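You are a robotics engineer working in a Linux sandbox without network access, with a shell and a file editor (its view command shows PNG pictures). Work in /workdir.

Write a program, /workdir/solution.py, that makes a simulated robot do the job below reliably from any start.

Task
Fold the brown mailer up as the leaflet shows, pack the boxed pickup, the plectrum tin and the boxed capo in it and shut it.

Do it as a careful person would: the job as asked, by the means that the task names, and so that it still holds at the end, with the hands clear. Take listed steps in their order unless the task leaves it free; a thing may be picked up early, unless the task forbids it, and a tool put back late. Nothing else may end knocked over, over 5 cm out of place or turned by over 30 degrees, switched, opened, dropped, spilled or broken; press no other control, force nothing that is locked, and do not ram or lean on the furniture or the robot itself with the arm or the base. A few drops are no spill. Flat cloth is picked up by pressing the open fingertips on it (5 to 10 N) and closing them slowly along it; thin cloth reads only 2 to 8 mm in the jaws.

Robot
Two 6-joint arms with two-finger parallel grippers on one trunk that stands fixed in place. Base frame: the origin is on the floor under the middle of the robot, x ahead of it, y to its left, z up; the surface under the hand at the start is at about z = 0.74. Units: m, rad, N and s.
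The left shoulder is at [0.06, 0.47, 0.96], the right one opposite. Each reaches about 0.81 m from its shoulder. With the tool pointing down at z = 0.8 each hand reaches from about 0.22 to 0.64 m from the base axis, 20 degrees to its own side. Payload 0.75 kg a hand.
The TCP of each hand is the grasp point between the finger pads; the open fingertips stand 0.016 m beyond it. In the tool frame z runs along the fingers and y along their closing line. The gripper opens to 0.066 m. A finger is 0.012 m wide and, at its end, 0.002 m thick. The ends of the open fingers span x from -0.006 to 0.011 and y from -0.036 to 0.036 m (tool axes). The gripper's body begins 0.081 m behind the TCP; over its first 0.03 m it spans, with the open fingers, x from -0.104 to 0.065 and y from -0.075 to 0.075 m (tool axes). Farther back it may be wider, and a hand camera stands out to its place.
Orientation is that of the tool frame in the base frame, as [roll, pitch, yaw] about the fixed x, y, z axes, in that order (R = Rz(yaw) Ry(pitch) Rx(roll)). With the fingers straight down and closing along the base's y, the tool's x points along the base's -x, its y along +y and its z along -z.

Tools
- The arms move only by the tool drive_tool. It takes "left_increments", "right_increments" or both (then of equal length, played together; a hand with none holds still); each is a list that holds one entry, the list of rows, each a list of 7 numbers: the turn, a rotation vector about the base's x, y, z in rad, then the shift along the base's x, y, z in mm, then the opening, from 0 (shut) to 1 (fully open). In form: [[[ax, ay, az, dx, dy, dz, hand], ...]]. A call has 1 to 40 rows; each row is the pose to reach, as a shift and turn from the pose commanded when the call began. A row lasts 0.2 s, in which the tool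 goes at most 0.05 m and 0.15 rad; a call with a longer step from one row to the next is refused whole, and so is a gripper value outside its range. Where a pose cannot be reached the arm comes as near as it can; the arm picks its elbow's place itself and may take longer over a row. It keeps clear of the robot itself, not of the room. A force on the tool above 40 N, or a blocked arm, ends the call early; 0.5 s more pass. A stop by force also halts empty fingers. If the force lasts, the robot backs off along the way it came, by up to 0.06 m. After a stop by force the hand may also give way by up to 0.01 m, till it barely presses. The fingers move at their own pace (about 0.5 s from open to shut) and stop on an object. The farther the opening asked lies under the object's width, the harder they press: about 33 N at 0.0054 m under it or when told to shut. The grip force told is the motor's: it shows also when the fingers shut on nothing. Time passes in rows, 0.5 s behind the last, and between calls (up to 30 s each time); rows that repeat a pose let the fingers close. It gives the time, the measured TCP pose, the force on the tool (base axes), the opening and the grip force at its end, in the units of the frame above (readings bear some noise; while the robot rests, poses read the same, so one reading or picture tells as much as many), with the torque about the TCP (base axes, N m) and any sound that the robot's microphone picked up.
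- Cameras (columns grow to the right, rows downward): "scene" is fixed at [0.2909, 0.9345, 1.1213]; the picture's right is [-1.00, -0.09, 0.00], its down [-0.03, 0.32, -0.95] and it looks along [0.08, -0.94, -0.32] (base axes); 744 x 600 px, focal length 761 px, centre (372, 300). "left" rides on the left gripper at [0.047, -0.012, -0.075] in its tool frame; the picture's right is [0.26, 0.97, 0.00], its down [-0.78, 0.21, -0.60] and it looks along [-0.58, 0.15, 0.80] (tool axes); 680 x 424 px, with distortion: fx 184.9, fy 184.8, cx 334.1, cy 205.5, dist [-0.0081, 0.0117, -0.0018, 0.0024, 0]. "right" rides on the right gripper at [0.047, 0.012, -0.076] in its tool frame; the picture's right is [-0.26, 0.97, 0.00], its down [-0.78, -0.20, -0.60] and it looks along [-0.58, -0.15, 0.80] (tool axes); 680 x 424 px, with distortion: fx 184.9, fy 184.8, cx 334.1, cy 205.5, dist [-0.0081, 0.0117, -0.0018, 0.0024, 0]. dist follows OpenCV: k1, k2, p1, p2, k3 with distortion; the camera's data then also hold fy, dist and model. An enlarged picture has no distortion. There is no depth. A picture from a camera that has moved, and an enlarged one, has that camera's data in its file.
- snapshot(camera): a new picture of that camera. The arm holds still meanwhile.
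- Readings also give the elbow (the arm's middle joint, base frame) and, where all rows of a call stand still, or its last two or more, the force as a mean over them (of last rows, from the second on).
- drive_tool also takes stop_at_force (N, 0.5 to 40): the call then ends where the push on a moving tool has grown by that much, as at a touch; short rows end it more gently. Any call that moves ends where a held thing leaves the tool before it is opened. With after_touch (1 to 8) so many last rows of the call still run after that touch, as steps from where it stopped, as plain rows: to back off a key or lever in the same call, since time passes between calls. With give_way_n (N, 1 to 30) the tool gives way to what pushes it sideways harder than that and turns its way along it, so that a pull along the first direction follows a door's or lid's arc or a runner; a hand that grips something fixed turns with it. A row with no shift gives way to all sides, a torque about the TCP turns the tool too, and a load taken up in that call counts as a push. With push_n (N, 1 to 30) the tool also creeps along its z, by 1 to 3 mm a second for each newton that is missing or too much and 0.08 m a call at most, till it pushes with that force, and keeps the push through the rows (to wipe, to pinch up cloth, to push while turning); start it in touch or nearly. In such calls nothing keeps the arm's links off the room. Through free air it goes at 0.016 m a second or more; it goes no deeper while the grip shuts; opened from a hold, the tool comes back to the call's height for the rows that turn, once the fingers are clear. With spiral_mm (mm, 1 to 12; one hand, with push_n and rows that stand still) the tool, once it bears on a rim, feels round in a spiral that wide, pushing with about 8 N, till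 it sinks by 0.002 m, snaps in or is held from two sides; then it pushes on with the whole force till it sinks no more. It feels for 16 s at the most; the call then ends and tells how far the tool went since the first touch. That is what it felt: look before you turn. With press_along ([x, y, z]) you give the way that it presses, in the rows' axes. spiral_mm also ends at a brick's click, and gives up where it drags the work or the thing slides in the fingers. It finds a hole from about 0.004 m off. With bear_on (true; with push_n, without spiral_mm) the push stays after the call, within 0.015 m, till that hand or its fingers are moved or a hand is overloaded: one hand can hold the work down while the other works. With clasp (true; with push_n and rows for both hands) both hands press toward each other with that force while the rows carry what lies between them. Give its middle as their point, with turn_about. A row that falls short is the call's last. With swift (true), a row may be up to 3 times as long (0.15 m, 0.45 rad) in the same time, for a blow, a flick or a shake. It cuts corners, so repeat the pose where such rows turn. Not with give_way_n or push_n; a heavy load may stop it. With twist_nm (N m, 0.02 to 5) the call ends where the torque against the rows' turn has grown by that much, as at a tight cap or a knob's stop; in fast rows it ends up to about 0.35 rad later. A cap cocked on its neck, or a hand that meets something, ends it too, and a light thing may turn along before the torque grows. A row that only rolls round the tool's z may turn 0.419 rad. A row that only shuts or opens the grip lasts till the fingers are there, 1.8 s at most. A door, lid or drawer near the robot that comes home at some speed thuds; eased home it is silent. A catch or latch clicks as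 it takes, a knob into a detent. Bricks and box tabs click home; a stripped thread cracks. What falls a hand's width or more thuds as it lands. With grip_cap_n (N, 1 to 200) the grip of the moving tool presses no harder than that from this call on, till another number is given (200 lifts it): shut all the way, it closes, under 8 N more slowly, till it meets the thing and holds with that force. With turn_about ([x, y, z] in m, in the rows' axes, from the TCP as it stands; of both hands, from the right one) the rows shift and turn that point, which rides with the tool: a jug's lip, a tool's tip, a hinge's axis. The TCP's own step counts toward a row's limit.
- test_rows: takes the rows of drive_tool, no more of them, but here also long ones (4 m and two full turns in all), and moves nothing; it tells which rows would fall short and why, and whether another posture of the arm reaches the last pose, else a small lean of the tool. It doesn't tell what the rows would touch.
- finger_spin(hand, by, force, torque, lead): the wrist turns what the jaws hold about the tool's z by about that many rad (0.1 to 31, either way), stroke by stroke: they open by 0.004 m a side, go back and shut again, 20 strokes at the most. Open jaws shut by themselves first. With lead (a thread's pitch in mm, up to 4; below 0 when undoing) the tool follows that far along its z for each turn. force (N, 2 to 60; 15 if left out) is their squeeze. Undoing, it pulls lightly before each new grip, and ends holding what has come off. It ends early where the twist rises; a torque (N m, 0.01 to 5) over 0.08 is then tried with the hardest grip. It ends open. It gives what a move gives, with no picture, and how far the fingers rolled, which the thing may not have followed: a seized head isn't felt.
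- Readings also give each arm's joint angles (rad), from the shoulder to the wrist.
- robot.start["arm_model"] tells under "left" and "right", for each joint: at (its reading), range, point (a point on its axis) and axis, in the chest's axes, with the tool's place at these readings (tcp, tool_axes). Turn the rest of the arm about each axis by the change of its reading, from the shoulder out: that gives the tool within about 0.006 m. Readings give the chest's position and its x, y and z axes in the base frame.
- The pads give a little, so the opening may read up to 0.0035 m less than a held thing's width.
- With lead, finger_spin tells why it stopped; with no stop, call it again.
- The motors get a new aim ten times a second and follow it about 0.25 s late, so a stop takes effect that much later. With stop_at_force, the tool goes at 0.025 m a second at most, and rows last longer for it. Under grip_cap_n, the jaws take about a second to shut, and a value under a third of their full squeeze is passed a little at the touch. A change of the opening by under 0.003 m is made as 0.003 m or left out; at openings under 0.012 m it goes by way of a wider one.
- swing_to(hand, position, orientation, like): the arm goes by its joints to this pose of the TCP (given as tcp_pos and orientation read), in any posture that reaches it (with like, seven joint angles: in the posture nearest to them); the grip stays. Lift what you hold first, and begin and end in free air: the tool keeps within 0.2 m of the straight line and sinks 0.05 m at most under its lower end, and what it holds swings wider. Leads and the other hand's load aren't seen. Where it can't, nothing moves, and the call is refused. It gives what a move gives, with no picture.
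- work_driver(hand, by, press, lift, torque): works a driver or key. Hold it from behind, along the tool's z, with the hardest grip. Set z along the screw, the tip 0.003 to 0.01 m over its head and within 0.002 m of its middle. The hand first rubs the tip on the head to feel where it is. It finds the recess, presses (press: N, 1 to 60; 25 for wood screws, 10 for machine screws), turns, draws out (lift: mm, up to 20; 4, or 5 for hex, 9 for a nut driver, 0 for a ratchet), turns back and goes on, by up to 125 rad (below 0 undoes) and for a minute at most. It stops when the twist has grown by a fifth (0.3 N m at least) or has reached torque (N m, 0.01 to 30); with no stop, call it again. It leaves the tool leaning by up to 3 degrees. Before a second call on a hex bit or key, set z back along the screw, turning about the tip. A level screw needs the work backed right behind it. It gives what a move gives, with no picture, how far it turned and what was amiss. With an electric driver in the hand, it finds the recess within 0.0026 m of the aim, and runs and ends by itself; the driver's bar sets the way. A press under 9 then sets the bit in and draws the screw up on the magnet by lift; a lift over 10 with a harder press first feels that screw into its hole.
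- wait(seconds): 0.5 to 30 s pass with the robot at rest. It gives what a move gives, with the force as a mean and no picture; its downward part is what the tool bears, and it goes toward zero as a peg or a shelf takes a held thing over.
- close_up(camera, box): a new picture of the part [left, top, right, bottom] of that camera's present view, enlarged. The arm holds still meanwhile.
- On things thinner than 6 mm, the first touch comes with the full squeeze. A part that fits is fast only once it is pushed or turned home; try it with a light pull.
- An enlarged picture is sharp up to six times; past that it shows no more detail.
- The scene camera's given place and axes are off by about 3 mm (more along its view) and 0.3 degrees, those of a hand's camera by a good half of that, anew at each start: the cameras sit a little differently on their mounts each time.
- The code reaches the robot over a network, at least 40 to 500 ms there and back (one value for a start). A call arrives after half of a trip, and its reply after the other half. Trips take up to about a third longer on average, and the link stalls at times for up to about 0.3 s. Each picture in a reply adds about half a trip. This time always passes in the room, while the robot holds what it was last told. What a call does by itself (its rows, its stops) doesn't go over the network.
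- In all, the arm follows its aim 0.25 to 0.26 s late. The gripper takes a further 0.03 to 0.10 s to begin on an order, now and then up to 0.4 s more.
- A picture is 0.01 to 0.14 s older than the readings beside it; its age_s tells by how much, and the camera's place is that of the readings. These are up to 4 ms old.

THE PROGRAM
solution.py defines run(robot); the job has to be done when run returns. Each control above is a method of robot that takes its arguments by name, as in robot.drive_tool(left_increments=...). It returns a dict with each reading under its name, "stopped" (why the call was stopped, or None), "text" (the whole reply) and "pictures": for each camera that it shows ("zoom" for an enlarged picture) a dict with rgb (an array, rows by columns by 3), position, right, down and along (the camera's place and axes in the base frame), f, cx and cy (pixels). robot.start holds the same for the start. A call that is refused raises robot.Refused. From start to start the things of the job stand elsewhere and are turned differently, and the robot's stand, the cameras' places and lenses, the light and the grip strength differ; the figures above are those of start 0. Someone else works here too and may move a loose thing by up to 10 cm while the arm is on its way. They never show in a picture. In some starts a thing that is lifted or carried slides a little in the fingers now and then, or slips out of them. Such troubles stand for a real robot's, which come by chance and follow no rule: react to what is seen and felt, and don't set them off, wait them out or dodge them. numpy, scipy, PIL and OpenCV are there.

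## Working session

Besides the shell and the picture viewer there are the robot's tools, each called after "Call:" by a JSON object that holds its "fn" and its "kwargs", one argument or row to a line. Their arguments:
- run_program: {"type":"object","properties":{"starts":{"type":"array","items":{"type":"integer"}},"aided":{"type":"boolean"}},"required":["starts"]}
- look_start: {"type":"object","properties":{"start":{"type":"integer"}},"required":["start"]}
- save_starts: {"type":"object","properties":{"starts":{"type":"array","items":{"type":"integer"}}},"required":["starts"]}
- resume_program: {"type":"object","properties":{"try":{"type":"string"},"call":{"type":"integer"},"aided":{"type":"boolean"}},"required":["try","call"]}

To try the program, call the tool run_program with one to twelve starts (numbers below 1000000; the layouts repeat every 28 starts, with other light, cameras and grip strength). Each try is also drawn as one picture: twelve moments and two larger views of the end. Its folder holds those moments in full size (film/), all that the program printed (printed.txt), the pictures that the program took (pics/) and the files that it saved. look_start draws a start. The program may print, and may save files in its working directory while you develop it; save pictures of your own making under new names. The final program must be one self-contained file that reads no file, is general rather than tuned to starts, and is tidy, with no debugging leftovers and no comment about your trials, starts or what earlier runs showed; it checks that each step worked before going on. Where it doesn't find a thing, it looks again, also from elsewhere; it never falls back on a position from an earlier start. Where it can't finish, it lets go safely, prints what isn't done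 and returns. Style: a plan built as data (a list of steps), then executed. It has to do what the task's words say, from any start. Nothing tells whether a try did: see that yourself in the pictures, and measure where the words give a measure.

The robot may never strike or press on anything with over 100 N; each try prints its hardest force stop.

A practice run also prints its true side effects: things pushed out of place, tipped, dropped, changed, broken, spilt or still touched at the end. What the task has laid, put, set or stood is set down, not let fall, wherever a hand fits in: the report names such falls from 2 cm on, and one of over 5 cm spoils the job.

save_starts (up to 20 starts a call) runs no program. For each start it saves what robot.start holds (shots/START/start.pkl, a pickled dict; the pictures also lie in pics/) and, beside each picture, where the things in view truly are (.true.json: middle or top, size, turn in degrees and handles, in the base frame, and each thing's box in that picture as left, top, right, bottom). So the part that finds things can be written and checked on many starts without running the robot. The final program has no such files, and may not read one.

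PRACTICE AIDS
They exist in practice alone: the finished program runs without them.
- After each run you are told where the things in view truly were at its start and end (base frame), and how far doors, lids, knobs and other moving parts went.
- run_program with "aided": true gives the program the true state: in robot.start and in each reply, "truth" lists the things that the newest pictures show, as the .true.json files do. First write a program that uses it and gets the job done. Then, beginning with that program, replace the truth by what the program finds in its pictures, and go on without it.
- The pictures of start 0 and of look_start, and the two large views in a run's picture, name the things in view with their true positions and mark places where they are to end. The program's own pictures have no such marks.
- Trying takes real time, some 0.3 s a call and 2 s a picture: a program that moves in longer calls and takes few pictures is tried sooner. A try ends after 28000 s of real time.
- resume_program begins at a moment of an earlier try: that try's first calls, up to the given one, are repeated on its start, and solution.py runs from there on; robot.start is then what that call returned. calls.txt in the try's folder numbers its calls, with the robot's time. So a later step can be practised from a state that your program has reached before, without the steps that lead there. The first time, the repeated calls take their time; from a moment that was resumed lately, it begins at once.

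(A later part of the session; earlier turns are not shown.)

```bash
cd /workdir; cat src/k_plan.py; cat src/g_stroke.py
```

```text
# ------------------------------------------------------------------ the steps of the job

# Places (x, y, yaw) for the mailer at which both arms have room for a stage of the work.
CREASING_PLACE = (315, 100, 0)
FOLDING_PLACE = (405, 98, -4)
PACKING_PLACE = (345, 10, 0)
SHUTTING_PLACE = (370, 100, 0)
BOARD_LINE = -156  # the work needs the table to the left of this y
SLOTS = {"pickup": -50, "tin": 50, "capo": 0}


def within(job, limits):
    return all(low <= job.mailer[name] <= high for name, (low, high) in limits.items())


def find_goods(job):
    """Look for the board, and for the things that have not been lifted yet."""
    if not job.things:
        job.locate(["board"])
    job.locate([name for name in SIZES if name not in job.lifted],
               np.concatenate([corners(block) for block in job.things.values()]))
    if job.board_home is None:
        job.board_home = job.things["board"].centre


def push_board(job, onward, distance):
    perform(job, "right", [board_push(job.mailer, job.things["board"], onward, distance, lean)
                           for lean in (0, 7, -8, -20, -35, 14, 20)], handled=job.things)
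    job.things = {name: block._replace(centre=block.centre + onward * distance)
                  for name, block in job.things.items()}
    find_goods(job)


def board_is_clear(job):
    return job.packed == set(SLOTS) or corners(job.things["board"])[:, 1].max() < BOARD_LINE


def clear_board(job):
    """Push the board to the right, square to one of its edges."""
    board, options = job.things["board"], []
    for onward in np.concatenate([board.rot.T[:2], -board.rot.T[:2]]):
        if onward[1] < -0.3:
            distance = (BOARD_LINE - 12 - corners(board)[:, 1].max()) / onward[1]
            x = corners(board)[:, 0] + onward[0] * distance
            options.append((distance + 3 * max(185 - x.min(), x.max() - 660, 0), distance, onward))
    _, distance, onward = min(options, key=lambda option: option[0])
    push_board(job, onward, distance)


def board_is_home(job):
    return (job.board_home is None
            or np.linalg.norm(job.things["board"].centre - job.board_home) < 25)


def return_board(job):
    board = job.things["board"]
    way = (job.board_home - board.centre) @ board.rot
    axis = np.abs(way[:2]).argmax()
    push_board(job, board.rot[:, axis] * np.sign(way[axis]), abs(way[axis]))


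def is_near(job, place, slack):
    """Whether the mailer lies near a place; it has to be nearer after a hand has lacked room."""
    return np.all(np.abs(np.subtract(job.mailer.place, place)) * (3 if job.cramped else 1) < slack)


def working_place(job):
    return CREASING_PLACE if job.mailer["back"] < 70 else FOLDING_PLACE


def blank_is_square(job):
    return (job.locked or is_near(job, working_place(job), (15, 15, 6))
            or (job.mailer["front"] > 42 and not job.cramped))


def square_blank(job):
    """Press on the blank with both hands, and slide it as far as they can to its place."""
    m = job.mailer
    for name in SIDES:
        let_go(job, name)
    places = {"right": [(0, -135), (0, -205), (0, -55), (190, -115)],
              "left": [(0, 135), (0, 55), (0, 205), (190, 40), (0, 0)]}
    for reach in (1, 0.6, 0.3):
        shapes = [m.moved(working_place(job), share) for share in np.linspace(0, reach, 5)]
        strokes = {name: [
            blank_drag(name, shapes, u, v, lean)
            for u, v in places[name] for lean in (20, 8, 32, 45)
            if panel_at(u, v) not in m.raised()
            and min(job.arms[name].radius(shape.point(u, v, 0)) for shape in shapes) > STIFF]
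            for name in SIDES}
        for pair in pairs(job, strokes, m.raised()):
            in_step(job, pair)
            return job.inspect()
    raise Failed("the blank is out of reach")


def anchor(job, name, places, *tasks):
    """Press the mailer on the table while the other hand works on it."""
    for hand in SIDES:
        let_go(job, hand)
    shapes = [moment.mailer for strokes in tasks for moment in strokes[0][::-3]]
    perform_hold(job, name, "table", anchors(job.mailer, name, places, 15, shapes), tasks)
    job.arms[name].sliding *= 0.3


def perform_hold(job, name, what, options, tasks, spared=()):
    stroke = Stroke(job, best_hold(job, name, options, tasks, spared)).go()
    job.holding[name] = what
    return stroke


def raise_wall(job, wall):
    """Lift a wall by its left ear, and keep it up."""
    ear, (peak, slants, bends, places) = f"left {wall} ear", {
        "back": (80, (25, 32, 18), (20, 30), [(40, 0), (40, -30), (25, -30)]),
        "front": (65, (20, 30, 10), (35, 25), [(-45, 0), (-45, -30), (-45, 20)])}[wall]

    def lifts(push):
        return [ear_lift(job.mailer, wall, "left", lean, push) for lean in (0, 10, -10)]

    def raises(m):
        return [ear_raise(m, wall, "left", slant, peak, bend) for slant in slants for bend in bends]

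    def ear_is_up():
        return job.mailer.on(ear, *PANELS[ear].outline.mean(axis=0))[2] > TABLE + 9.5

    anchor(job, "right", places, lifts(8), raises(job.mailer.but({ear: 22})))
    for push in (8, 9.5, 6.5):
        if not ear_is_up():
            perform(job, "left", lifts(push))
            job.inspect(ear)
    if not ear_is_up():
        raise Failed(f"the {ear} stayed on the table")
    perform(job, "left", raises(job.mailer))
    job.holding["left"] = "ear"
    let_go(job, "right")
    job.inspect(wall, ear)
    if job.mailer[wall] < peak - 25:
        raise Failed(f"the {wall} wall did not come up")


def fold_back_wall(job):
    """Fold the back wall so far over that it springs back to upright."""
    if job.mailer["back"] < 35:
        raise_wall(job, "back")
    over = perform(job, "right", [wing_over(job.mailer, "right", slant, (*FOLDING_PLACE[:2], yaw))
                                  for yaw in (-5, 0) for slant in (20, 30, 10)])
    job.holding["right"] = "wing"
    let_go(job, "left")
    over.go()
    press = perform(job, "left", [wall_press(job.mailer, *hand)
                                  for hand in itertools.product((15, 30), (90, 135), (0, 90))])
    for stroke in (over, press, over, press):
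        stroke.go()
    job.park("left")
    over.go()
    job.holding["right"] = None
    job.mailer = job.mailer.but({"left back ear": -40, "right back ear": -40})
    job.inspect("back", "left back ear", "right back ear")


def fold_back_ear(job, side):
    strokes = [ear_in(job.mailer, "back", side, azimuths, lean, height, 6)
               for lean, height in ((50, 14), (56, 19))
               for azimuths in ((75, 90, 120), (85, 85, 120), (85, 100, 120), (85, 85, 110))]
    anchor(job, OTHER[side], [(-25, -20 * SIDES[side]), (-25, -50 * SIDES[side])], strokes)
    perform(job, side, strokes)
    let_go(job, OTHER[side])
    job.inspect("back", "left back ear", "right back ear")


def front_ears(m, side):
    return [ear_in(m.but({"front": 90}), "front", side, [azimuth] * 3, lean, 40, 10)
            for lean in (12, 25) for azimuth in (90, 135, 180, 45)]


def flaps(m, side):
    return [flap_roll(m.but({"front": 90}), side, u, tilt, spin)
            for u, tilt in ((-5, 5), (-10, 10)) for spin in (0, 180, -180)]


def hold_front(job, name, *tasks):
    """Have a hand hold the front wall upright; tasks make the strokes that the other is to do."""
    if job.holding[name] == "front wall":
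        return
    if job.mailer["front"] < 42:
        raise_wall(job, "front")
        hold_front(job, "right", front_ears)
        return hold_front(job, name, *tasks)
    stroke = perform_hold(job, name, "front wall",
                          [wall_top(job.mailer, name, v, slant, FOLDING_PLACE)
                           for slant in (25, 35, 45, 15) for v in (15, 30, 0, 50, 65)],
                          [task(job.mailer.moved(FOLDING_PLACE), OTHER[name]) for task in tasks],
                          [name + " front ear"])
    let_go(job, OTHER[name])
    stroke.go()
    job.inspect("front", "left front ear", "right front ear")


def fold_front_ear(job, side):
    if OTHER[side] in job.locked:
        hold_side(job, OTHER[side], PACKING_PLACE, front_ears)
    else:
        hold_front(job, OTHER[side], front_ears, *([flaps] if side == "right" else []))
    perform(job, side, front_ears(job.mailer, side))
    job.inspect(f"{side} front ear", "back")


def hold_side(job, name, place, *tasks):
    """Have a hand draw the mailer to a place by its side wall, and hold it there."""
    if job.holding[name] != "side wall":
        let_go(job, OTHER[name])
        stroke = perform_hold(job, name, "side wall",
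                              [wall_side(job.mailer, name, u, tilt, place)
                               for u, tilt in ((-10, 25), (-20, 15), (0, 35), (-25, 25))],
                              [task(job.mailer.moved(place), OTHER[name]) for task in tasks])
        job.rig.trim(name)
        stroke.go()
        job.inspect()


def heave(job, name, rise):
    """The hand that holds the mailer lifts it, or sets it down again."""
    way = job.arms[name].way._replace(force=np.zeros(3))
    moved = way._replace(pos=way.pos + UP * rise, stay=0.6)
    press = 8 if rise < 0 else 0
    job.rig.follow(name, way._replace(stay=0.6), moved, moved._replace(force=-UP * press))


def seat_tabs(job, side, clicks):
    """From a low squeeze on a rolled wall, push its tabs down into their slots till they click.

    Rocking the jaws lifts the tabs over the base, and a light grip drags them down by friction.
    """
    arm, rig, along = job.arms[side], job.rig, job.mailer.rot[:, 0] * SIDES[side]
    low = arm.way
    for rise, cap, force in ((0, 8, 20), (10, 13, 25), (22, 8, 22)):
        if rig.clicks < clicks + 2:
            held = low._replace(pos=low.pos + UP * rise)
            if rise:
                rig.follow(side, held._replace(gap=15.0, stay=0.4), held)
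            rig.follow(side, held._replace(rot=rot_exp(along * -0.14) @ low.rot, stay=0.4), held)
            rig.cap = cap
            rig.follow(side, held._replace(stay=0.6),
                       *(Way(held.pos - UP * depth, low.rot, 0.0, -UP * force * share, 12)
                         for depth, share in ((2, 0.6), (6, 0.95), (12, 1))), rest=4)
            there = low._replace(pos=vec(*low.pos[:2], arm.tip()[0][2]))
            rig.follow(side, there, there._replace(gap=15.0))
            rig.cap = FULL_GRIP
    top = Way(low.pos + UP * 58 - np.cross(UP, along) * 2, rot_exp(along * -0.07) @ low.rot)
    above = top._replace(pos=top.pos + UP * 14)
    rig.follow(side, above._replace(gap=18.0), above)
    for push in (17, 25):
        if rig.clicks < clicks + 2:
            rig.trim(side)
            rig.follow(side, top, top._replace(force=-UP * push, stay=0.8), top, above)


def hold_for_flap(job, side):
    if OTHER[side] in job.locked:
        hold_side(job, OTHER[side], PACKING_PLACE, flaps)
    else:
        hold_front(job, OTHER[side], flaps)


def lift_flap(job, side):
    """Bend a side flap up a little; the other hand lifts the mailer to let a finger under it."""
    hold_for_flap(job, side)
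    stroke = perform(job, side, [flap_lift(roll, side) for roll in flaps(job.mailer, side)])
    for rise in (51, -51):
        heave(job, OTHER[side], rise)
        stroke.go()
    job.inspect(side + " outer", "back")


def roll_flap(job, side):
    """Roll a side flap over the ears, which lie low enough only while the back wall is upright."""
    holder, clicks = OTHER[side], job.rig.clicks - job.clicks[side]
    hold_for_flap(job, side)
    for _ in range(2):
        if not job.locked and not within(job, {"back": (88.5, 93.5)}):
            perform(job, side, [wall_upright(job.mailer, side, slant)
                                for slant in (20, 30, 10, 45)])
            job.inspect("back")
    stroke = perform(job, side, flaps(job.mailer, side))
    while stroke.moments:
        stroke.go()
    seat_tabs(job, side, clicks)
    job.clicks[side] = job.rig.clicks - clicks
    if job.clicks[side] >= 2:
        job.locked.add(side)
        job.mailer = job.last_seen = job.mailer.but({"front": 90, "back": 90})
        let_go(job, holder)
    job.inspect(side + " outer", side + " inner", holder + " front ear", holder + " back ear")


def bring(job, place, slack):
    """Draw the open box to a place, unless it is near it."""
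    if not is_near(job, place, slack):
        name = "left" if job.mailer["y"] + place[1] > 150 else "right"
        hold_side(job, name, place)
        let_go(job, name)


def packings(job, name, pitch):
    """Ways to pack a thing; those come first that do not carry it over the others."""
    m, block = job.mailer, job.things[name]
    others = [job.things[other] for other in job.things if other not in (name, "board")]

    def room(points):
        flat = [(*point[:2], block.centre[2], 0) for point in points]
        return from_blocks(np.array(flat), stack(others)) if others else np.full(len(flat), 99)

    beside = block.centre + np.outer((1, -1), block.rot[:, 1] * block.half[1])
    margins = (4.5, 4.5) if inside(m, block.centre) else np.clip(room(beside) / 2 - 1, 2, 10)
    turns = (m["yaw"] - bearing(block.rot[:, 0])) % 180 + vec(0, -180, 180, -360)
    place = m.local(block.centre)[:2]
    vias = sorted(itertools.product((-70, 0, 70, 140, 210), (-210, -270, min(place[1], -240))),
                  key=lambda via: np.linalg.norm(via - place))
    strokes = [packing(m, block, margins, pitch, SLOTS[name], turn, via, corner)
               for turn in sorted(turns, key=abs) for via in [place] + vias
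               for corner in (1, 0.4)]
    return sorted(strokes, key=lambda stroke: np.sum(
        room([moment.way.pos for moment in stroke[4:]]) < 18))


def best_packing(job, name):
    for pitch in (0, 11, 20):
        for choice in choices(job, "right", packings(job, name, pitch), handled=job.things):
            return choice
    raise Cramped(f"no room to take the {name}")


def hover(job, name):
    """Take the right hand over a thing, till a look from there shows it right between the jaws."""
    for _ in range(3):
        block = job.things[name]
        stroke = Stroke(job, best_packing(job, name))
        seen, score = settle_anyhow([stroke.view], name, block)
        if score < 0.55:
            raise Failed(f"the {name} is no longer where it was")
        job.things[name] = seen
        if np.linalg.norm(corners(seen) - corners(block), axis=1).max() < 3.5:
            break
    return stroke


def lay_free(job, name):
    """Whether a fallen thing is seen clear of the walls; if not, the box is slid to and fro."""
    with suppress(Failed):
        job.retrieve(name)
        block = job.things[name]
        against = np.all(np.abs(job.mailer.local(corners(block))[:, :2]) < (75, 126), axis=1).any()
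        if inside(job.mailer, block.centre) or not against:
            return True
    for shift in (30, -35):
        bring(job, PACKING_PLACE + vec(0, shift, 0), (10, 10, 5))
    return False


def slip_in_jaws(job, name, stroke, grasp):
< truncated lines 362-437 >
...eft")
    job.inspect("tuck", "lid")


def fold_wings(job):
    bring(job, SHUTTING_PLACE, (25, 25, 9))
    in_step(job, best_pair(job, *({side: [wings_fold(job.mailer, side, slant, peak)
                                          for slant in (35, 42, 28)] for side in SIDES}
                                  for peak in (100, 92, 84))))
    job.inspect("left wing", "right wing", "lid")


def squeeze_wings(job):
    bring(job, SHUTTING_PLACE, (30, 30, 12))
    in_step(job, best_pair(job, {side: [wings_squeeze(job.mailer, side, slant)
                                         for slant in (30, 20, 40, 10)] for side in SIDES}))
    job.inspect("left wing", "right wing", "lid", "tuck")


def shut_lid(job):
    strokes = [lid_shut(job.mailer, v, lean) for v in (-55, -45) for lean in (0, -15, 15, -30)]
    perform_hold(job, "right", "table", [back_stop(job.mailer, "right", lean, azimuth)
                                         for lean in (42, 35) for azimuth in (72, 80)], [strokes])
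    perform(job, "left", strokes)
    let_go(job, "right")
    job.inspect("lid", "tuck")
    job.closed = within(job, {"lid": (85, 100), "tuck": (80, 110)})


Step = namedtuple("Step", "title action check")


def make_plan():
    def step(title, action, check, *arguments):
        return Step(title, lambda job: action(job, *arguments), lambda job: check(job, *arguments))

    def fold(title, action, limits, unless, *arguments):
        """A step that is done when creases are within limits, or when they no longer matter."""
        return Step(title, lambda job: action(job, *arguments),
                    lambda job: unless(job, *arguments) or within(job, limits))

    def wings(low, high):
        return {f"{side} wing": (low, high) for side in SIDES}

    def locked(job, side="right"):
        return side in job.locked

    def shut(job):
        return within(job, {"lid": (78, 100)})

    return [
        step("find the mailer", survey, lambda job: job.calibrated),
        step("find the goods", find_goods, lambda job: job.board_home is not None),
        step("push the board aside", clear_board, board_is_clear),
        step("lay the blank square", square_blank, blank_is_square),
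        fold("fold the back wall up", fold_back_wall, {"back": (75, 110)}, locked),
        *(fold(f"turn the {side} back ear in", fold_back_ear, {f"{side} back ear": (66, 120)},
               locked, side) for side in SIDES),
        *(fold(f"fold the front wall up and its {side} ear in", fold_front_ear,
               {f"{side} front ear": (66, 120)}, locked, side) for side in SIDES),
        *(entry for side in ("right", "left") for entry in (
            fold(f"lift the {side} side flap", lift_flap, {f"{side} outer": (13, 100)},
                 locked, side),
            step(f"roll the {side} side wall over", roll_flap, locked, side))),
        *(step(f"pack the {name}", pack, lambda job, name: name in job.packed, name)
          for name in SLOTS),
        fold("bend the tuck flap", fold_tuck, {"tuck": (50, 110)}, shut),
        fold("bend the wings", fold_wings, wings(42, 120), shut),
        fold("turn the wings in", squeeze_wings, {**wings(80, 120), "lid": (20, 100)}, shut),
        step("shut the lid", shut_lid, lambda job: job.closed),
        step("put the board back", return_board, board_is_home),
    ]


def release(job):
    """Set down or let go of whatever the hands hold, and take them clear."""
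    with suppress(Failed, job.robot.Refused):
        if job.rig.laden:
            put_back(job)
    job.rig.unload()
    job.doubtful = job.loose()
    for name in sorted(SIDES, key=lambda name: bool(job.holding[name])):
        if np.abs(job.arms[name].goal - PARKED).max() > 0.01:
            job.holding[name] = job.holding[name] or "something"
        with suppress(Failed, job.robot.Refused):
            let_go(job, name)
        with suppress(job.robot.Refused):
            job.rig.swing(name, PARKED)


def recover(job):
    """After trouble: get both hands clear, and look at the mailer afresh."""
    for _ in range(3):
        release(job)
        with suppress(Failed, ValueError, job.robot.Refused):
            return job.calibrated and job.inspect(*CREASES)


def execute(job, plan):
    """Always carry out the first step that is not done; if one keeps failing, tell what is left."""
    misses = Counter()
    for attempt in itertools.count():
        left = list(itertools.dropwhile(lambda step: step.check(job), plan))
        if not left or misses[left[0]] == 6 or attempt == len(plan) + 40:
            return [step.title for step in left]
        step = left[0]
        try:
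            step.action(job)
            job.cramped = False
        except Exception as trouble:  # whatever went wrong, the hands must first get clear
            print(f"{step.title}: {trouble}")
            job.cramped = isinstance(trouble, Cramped)
            recover(job)
        misses[step] = 0 if step.check(job) else misses[step] + 1


def run(robot):
    job = Job(robot)
    *work, tidying = make_plan()
    undone = execute(job, work) + execute(job, [tidying])
    release(job)
    print("Not done: " + "; ".join(undone) if undone else "The mailer is folded, packed and shut.")
# ------------------------------------------------------------------ strokes

# One moment of a stroke: the hand's way point, the mailer as it should then be, and whether
# the stroke pauses there for something else to happen.
Moment = namedtuple("Moment", "way mailer pause", defaults=(False,))
Choice = namedtuple("Choice", "score name stroke start swept")
HALF_ROLL = np.diag([-1.0, -1.0, 1.0])
SLACK = 6  # by so much the balls around an arm may overlap what they are kept from
STIFF = 335  # nearer than this to its shoulder, an arm is too stiff to press gently


def at(mailer, place, rot, gap=0.0, finger=0, force=(0, 0, 0)):
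    """A moment with the fingertips, or that of one finger, at a place; all in the mailer's axes."""
    rot = mailer.rot @ rot
    pos = mailer.point(*place) - rot[:, 1] * finger * gap / 2
    return Moment(Way(pos, rot, gap, mailer.rot @ vec(*force)), mailer)


def grip(mailer, panel, u, v, heading, gap=0.0, force=(0, 0, 0), back=0.0):
    """A moment with the jaws about a panel; the hand lies towards a heading on the flat blank."""
    axes = mailer.axes(panel)
    z = -axes @ vec(cosd(heading), sind(heading), 0)
    rot = np.stack([np.cross(axes[:, 2], z), axes[:, 2], z], axis=1)
    pos = mailer.on(panel, u, v) - z * back
    return Moment(Way(pos, rot, gap, mailer.rot @ vec(*force)), mailer)


def slowly(moments, speed=25.0):
    return [moment._replace(way=moment.way._replace(speed=speed)) for moment in moments]


def stay(moment, seconds=0.8):
    return moment._replace(way=moment.way._replace(stay=seconds))


def pause(moment):
    return moment._replace(pause=True)


def rate(arm, stroke, bent, others, around, spared):
    """A stroke with the room (mm) that an arm has all along it, or None if there is none."""
    postures = []
    for moment in stroke:
        q = arm.solve(moment.way, bent)
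        if q is None or (postures and np.abs(q - postures[-1]).max() > 1.3):
            return None
        postures.append(q)
    postures, swept = np.array(postures), []
    worst = 120 * min((postures - arm.limits[0]).min(), (arm.limits[1] - postures).min(),
                      (postures[:, 2].min() - arm.crook - 0.13) * 0.6,
                      (np.abs(postures[:, 4]).min() - 0.2) * 0.6)
    for q, moment in zip(postures, stroke):
        spheres = balls(arm, q, moment.way.gap)
        panels = panel_blocks(moment.mailer)
        below = stack(FURNITURE[:1] + panels)
        worst = min(worst, from_blocks(spheres, around).min(), from_balls(spheres, others).min(),
                    from_blocks(spheres[2 * len(FINGER_BALLS):], below).min() + 3,
                    *(from_blocks(spheres, stack([panels[NAMES.index(name)]])).min() - 6
                      for name in spared))
        if worst < -SLACK:
            return None
        swept.append(spheres)
    return Choice(worst, arm.name, stroke, postures[0], np.array(swept))


def choices(job, name, strokes, others=None, handled=(), spared=(), enough=14):
    """The strokes that an arm has room for, best first; earlier ones are preferred.

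    It may come near the things that it handles; even its fingers keep off the spared panels.
    """
    others = job.standing(OTHER[name]) if others is None else others
    around = stack(FURNITURE[1:] + [job.things[key] for key in job.things if key not in handled])
    found, handicap = [], min(0.3, 8 / (len(strokes) + 1))
    for rank, stroke in enumerate(strokes):
        rolled = [moment._replace(way=moment.way._replace(rot=moment.way.rot @ HALF_ROLL))
                  for moment in stroke]
        for option, bent in itertools.product((stroke, rolled), (1, -1)):
            choice = rate(job.arms[name], option, bent, others, around, spared)
            if choice:
                twist = abs(choice.start[5]) / 3 + max(abs(choice.start[3]) - 2, 0) + 3 * (1 - bent)
                found.append(choice._replace(score=min(choice.score, 15) - handicap * rank - twist))
        if found and max(choice.score for choice in found) > enough - handicap * rank:
            break
    return sorted(found, key=lambda choice: -choice.score)


def best_choice(job, name, strokes, **wishes):
    for choice in choices(job, name, strokes, **wishes):
        return choice
    raise Cramped(f"no room for the {name} hand")


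def pairs(job, strokes, spared=()):
    """Strokes that leave both hands room when they pass each moment together, best first."""
    found = []
    for pair in itertools.product(*(
            choices(job, name, strokes[name], job.parked(OTHER[name]), (), spared, 99)[:12]
            for name in SIDES)):
        apart = min(from_balls(*spheres).min() for spheres in zip(pair[0].swept, pair[1].swept))
        if apart > -SLACK:
            found.append((min(apart, 15) + sum(choice.score for choice in pair), pair))
    return [pair for _, pair in sorted(found, key=lambda entry: -entry[0])]


def best_pair(job, *alternatives):
    for strokes in alternatives:
        for pair in pairs(job, strokes):
            return pair
    raise Cramped("no room for both hands")


def best_hold(job, name, options, tasks, spared):
    """The way of holding the mailer that leaves the other hand most room for its coming strokes."""
    works = [choices(job, OTHER[name], strokes, job.parked(name), enough=99) for strokes in tasks]
    best = Choice(-99, *[None] * 4)
    for rank, option in enumerate(options if all(works) else []):
        for hold in choices(job, name, [option], spared=spared):
            score = min(hold.score + 6, 15)
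            for task in works:
                apart = [from_balls(hold.swept[-1], np.concatenate(work.swept)).min()
                         for work in task]
                score = min(score, max(min(work.score + 6, room) if room > -SLACK else -99
                                       for work, room in zip(task, apart)))
            best = max(best, hold._replace(score=score - 0.03 * rank), key=lambda one: one.score)
        if best.score > 13:
            break
    if best.stroke is None:
        raise Cramped(f"no room for the {name} hand to hold the mailer")
    return best


class Stroke:
    """A chosen stroke under way; making one takes the hand to its first moment."""

    def __init__(self, job, choice):
        self.job, self.name, self.moments = job, choice.name, choice.stroke[1:]
        job.travel(choice.name, choice.start, choice.stroke[0].way.gap)
        job.rig.trim(choice.name)
        self.view = job.snap(choice.name)
        job.confirm(self.view)

    def phase(self):
        """Take the moments up to the next pause."""
        end = next((i + 1 for i, moment in enumerate(self.moments) if moment.pause), None)
        phase, self.moments = self.moments[:end], self.moments[end:] if end else []
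        return phase

    def shift(self, offset):
        self.moments = [moment._replace(way=moment.way._replace(pos=moment.way.pos + offset))
                        for moment in self.moments]

    def go(self):
        carry_on(self.job, self.name, self.phase())
        return self


def carry_on(job, name, moments):
    """Follow moments of a stroke; if the other hand holds the mailer, it braces against them."""
    other = job.arms[OTHER[name]]
    stations = {name: job.arms[name].cartesian([moment.way for moment in moments])}
    if other.way.force[2] < 0 and job.holding[other.name]:
        yielding = rot_z(other.goal[0])[:, 1]
        stations[other.name] = [
            (other.goal, other.way._replace(
                force=UP * other.way.force[2] - 0.75 * yielding * (yielding @ way.force)))
            for _, way in stations[name]]
    job.rig.play(stations)
    job.mailer = moments[-1].mailer


def perform(job, name, strokes, **wishes):
    """Make the best of some strokes, up to its first pause."""
    return Stroke(job, best_choice(job, name, strokes, **wishes)).go()


def in_step(job, pair):
    """The hands make their strokes, passing each moment together; at a pause they catch up."""
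    strokes = [Stroke(job, choice) for choice in pair]
    while strokes[0].moments:
        stations = {stroke.name: [] for stroke in strokes}
        for moments in zip(*[stroke.phase() for stroke in strokes]):
            legs = [(job.arms[name], [moment.way], part[-1] if part else None)
                    for (name, part), moment in zip(stations.items(), moments)]
            count = max(len(arm.cartesian(ways, start)) for arm, ways, start in legs)
            for arm, ways, start in legs:
                stations[arm.name] += arm.cartesian(ways, start, count)
        job.rig.play(stations)
        job.mailer = moments[0].mailer
        if moments[0].pause:
            catch_up(job, *SIDES)


def catch_up(job, *names):
    """Aim beyond the goal by as much as the soft arms have fallen short of it along the table."""
    stations = {}
    for arm in (job.arms[name] for name in names):
        lag = (arm.way.pos - arm.tip()[0]) * vec(1, 1, 0)
        lag *= 12 / max(np.linalg.norm(lag), 12)
        stations[arm.name] = arm.cartesian([arm.way._replace(pos=arm.way.pos + lag)], least=5)
    job.rig.play(stations, rest=2)


def let_go(job, name):
    """Ease off, open jaws that are pinching, and draw the hand back along its fingers."""
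    if job.holding[name]:
        arm = job.arms[name]
        way = arm.way._replace(force=np.zeros(3))
        wide = min(max(way.gap, 36.0, arm.gap + 8), JAWS)
        opened = way if job.holding[name] == "table" else way._replace(gap=wide)
        job.holding[name] = None
        for back in (-way.rot[:, 2] * 45, UP * 45, UP * 0):
            with suppress(Failed):
                job.rig.follow(name, way, opened, opened._replace(pos=way.pos + back), rest=0)
                break
    job.park(name)
```

```bash
cd /workdir; sed -n 360,440p src/k_plan.py; cat src/i_pack.py | sed -n 40,130p
```

```text
def slip_in_jaws(job, name, stroke, grasp):
    """Carry a thing to the stroke's pause, and see how far it has slid along in the jaws."""
    block, first = job.things.pop(name), name not in job.lifted
    job.lifted.add(name)
    stroke.go()
    job.rig.trim("right")
    pos, rot = job.arms["right"].tip()
    turn = rot @ grasp.rot.T
    held = Block(turn @ block.rot, pos + turn @ (block.centre - grasp.pos), block.half)
    view = job.snap("right")
    seen, score = recognise(view, held, stroke.view, block)
    view.hide([(*corner, 22) for corner in (corners(held) + held.centre) / 2])
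    job.confirm(view, least=60)
    if score < 0.5 and first:
        raise Failed(f"the {name} does not sit in the jaws as it should")
    if score < 0.5:
        return 0.0
    slip = (seen.centre - held.centre) @ job.mailer.rot[:, 0]
    if abs(slip) > 16 or corners(seen)[:, 2].min() < corners(held)[:, 2].min() - 12:
        raise Failed(f"the {name} has slid in the jaws")
    return slip


def carry_in(job, name):
    """Pick a thing up, see how it sits in the jaws, set it down and see it lie in the mailer."""
    stroke = hover(job, name)
    job.rig.cap = 18
    job.way_back = [moment.way for moment in stroke.moments[-6::-1]]
    grasp = stroke.moments[1].way
    stroke.go()
    if abs(job.arms["right"].gap - 2 * job.things[name].half[1]) > 5:
        raise Failed(f"the {name} is not in the jaws")
    job.rig.laden = True
    stroke.shift(-slip_in_jaws(job, name, stroke, grasp) * job.mailer.rot[:, 0])
    stroke.go()
    job.rig.unload()
    stroke.go()
    job.inspect()
    job.retrieve(name)


def is_stowed(job, name):
    """Whether a thing lies in the mailer: in its slot, unless there is no room to move it there."""
    block = job.things[name]
    astray = np.abs(job.mailer.local(corners(block))[:, 1] - SLOTS[name]).max() > 38
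    return inside(job.mailer, block.centre) and (job.cramped or not astray)


def pack(job, name):
    """Put a thing in the mailer; one that has fallen in is taken up and set down properly."""
    bring(job, PACKING_PLACE, (22, 22, 9))
    find_goods(job)
    if name not in job.lifted or lay_free(job, name):
        if job.rig.fumbled or not is_stowed(job, name):
            job.rig.fumbled = False
            carry_in(job, name)
        if is_stowed(job, name):
            del job.things[name]
            job.packed.add(name)


def put_back(job):
    """Take the thing that the right hand holds back the way it came, and let go of it there."""
    pos, rot = job.arms["right"].tip()
    nearest = np.argmin([np.linalg.norm((way.pos - pos) * vec(1, 1, 0.1))
                         + 20 * np.linalg.norm(way.rot - rot) for way in job.way_back])
    job.rig.follow("right", *job.way_back[nearest:])


def tucks(m, side):
    return [tuck_fold(m, side, slant) for slant in (25, 35, 15)]


def fold_tuck(job):
    hold_side(job, "left", SHUTTING_PLACE, tucks)
    perform(job, "right", tucks(job.mailer, "right"))
    let_go(job, "left")
    job.inspect("tuck", "lid")


              Moment(Way(astride, level, gap), m),
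              Moment(Way(grasp, level, speed=100, stay=1.2), m, True),
              carrying(grasp + UP * 28, 0)]
    if boxed:
        way = leg(down + back * 28, down + back * 28, (0, 1))
        way[-1] = pause(way[-1])
    else:
        way = (leg(grasp + UP * 28, midway, (0, 0)) + leg(midway, midway, (0, 0.85))
               + leg(midway, bend, (0.85, 0.85)) + leg(bend, beside, (0.85, 1)))
        way[-1] = pause(way[-1])
        way += leg(beside, raised) + leg(raised, above)
    return taking + way + [
        Moment(Way(down + back * 8, rot), m), Moment(Way(down, rot, 0.0, -UP * 2, 20, 0.4), m),
        Moment(Way(down, rot, width + 7, speed=100), m, True),
        Moment(Way(down + back * 30, rot, width + 7), m),
        Moment(Way(above + back * 10 - m.rot[:, 0] * 10, rot, width + 7), m)]


def tuck_fold(m, side, slant):
    """Pinch the tuck flap from its side, and turn it in while the lid stays where it is."""
    s, start, peak, rest = SIDES[side], m["tuck"], 126, 58

    def moment(angle, gap=0.0, back=0.0):
        return grip(m.but({"tuck": angle}), "tuck", 283, 56 * s, s * (90 - slant), gap, back=back)

    return ([moment(start, 40, 50), moment(start, 40)]
            + [moment(angle) for angle in np.linspace(start, peak, 5)]
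            + [stay(moment(peak), RELAXING / 2), moment((peak + rest) / 2), moment(rest),
               moment(rest, 26), moment(rest, 26, 50)])


def wings_fold(m, side, slant, peak):
    """For either hand: pinch a wing and turn it in, in turn with the other hand.

    The lid leans back meanwhile, so that the wings pass over the side walls.
    """
    def moment(right, left, lid, gap=0.0, back=0.0):
        shape = m.but({"right wing": right, "left wing": left, "lid": lid})
        return grip(shape, side + " wing", 200, 119 * SIDES[side], SIDES[side] * slant, gap,
                    back=back)

    right, left, lid, rest = m["right wing"], m["left wing"], m["lid"], 0.53 * peak
    return ([moment(right, left, lid, gap, back) for gap, back in ((40, 55), (40, 0), (0, 0))]
            + [moment(angle, left, -6) for angle in np.linspace(right, peak, 5)[1:]]
            + [stay(moment(peak, left, -6), RELAXING), moment(75, left, -6)]
            + [moment(rest, angle, -6) for angle in np.linspace(left, peak, 5)]
            + [stay(moment(rest, peak, -6), RELAXING), moment(rest, 75, -6)]
            + [moment(rest, rest, 0, gap, back) for gap, back in ((0, 0), (26, 0), (26, 55))])


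def wings_squeeze(m, side, slant):
    """For either hand: roll a wing on, squeeze it flat against the lid and bend the lid by it.

    The finger slides towards the crease as it pushes, so that it does not shove the mailer away.
    """
    s, wing = SIDES[side], side + " wing"

    def moment(angle, gap, load=0.0, lid=m["lid"], back=0.0):
        shape = m.but({"right wing": angle, "left wing": angle, "lid": lid})
        rot = grip(shape, "lid", 0, 0, s * (90 - slant)).way.rot
        reach = np.interp(angle, (45, 97), (53, 38))
        tip = shape.on(wing, 200, (86.8 + reach) * s, -3 if gap else 1.5) - rot[:, 2] * back
        force = shape.axes(wing)[:, 2] * load
        return Moment(Way(tip - rot[:, 1] * gap / 2, rot, gap, force), shape)

    start = min(m["right wing"], m["left wing"], 60) - 8
    return ([moment(start, 60, back=40), moment(start, 60), moment(72, 66, 1.2),
             moment(97, 66, 2.7), moment(120, 50, 3), moment(140, 36, 2), moment(156, 24, 1)]
            + slowly([moment(174, 0, lid=lid) for lid in np.linspace(m["lid"], 68, 4)]
                     + [moment(152, 26, lid=54), moment(122, 44, lid=40)], 70)
            + [moment(90, 52, lid=32), moment(90, 52, lid=32, back=45)])


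def lid_shut(m, v, lean):
    """Open jaws take the edge of lid and tuck flap, lead the flap in and press the lid home."""
    def moment(lid, tuck, on_lid=0.0, on_tuck=0.0, free=0.0, rise=0.0):
        shape = m.but({"lid": lid, "tuck": tuck})
        rear = shape.on("lid", 217, v, -2.5)
        span = (1 - free) * (rear - shape.on("tuck", 290, v, -2.5)) + free * JAWS * m.rot[:, 0]
        y, x, gap = unit(span), m.rot[:, 1], min(np.linalg.norm(span), JAWS)
        rot = np.stack([x, y, np.cross(x, y)], axis=1) @ about_v(lean)
        force = shape.axes("lid")[:, 2] * on_lid + shape.axes("tuck")[:, 2] * on_tuck
        return Moment(Way(rear - y * gap / 2 + UP * rise, rot, gap, force, 25), shape)

    lid, tuck = np.clip(m["lid"], 40, 50), m["tuck"]
    return [moment(lid, tuck, rise=45), moment(lid, tuck), moment(50, tuck + 8, 0.5, 0.4),
            moment(51, 80, 0.4, 1.6), moment(52, 100, 0.6, 2.8),
            stay(moment(52, 120, 1.0, 4.0)), moment(60, 120, 1.4, 4.0), moment(67, 116, 1.8, 3.6),
            moment(69, 108, 3, free=0.5), moment(72, 108, 3, free=1), moment(80, 100, 4, free=1),
            moment(90, 90, 5, free=1), stay(moment(91, 90, 10, free=1), 3),
            moment(90, 90, free=1), moment(90, 90, free=1, rise=45)]
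```

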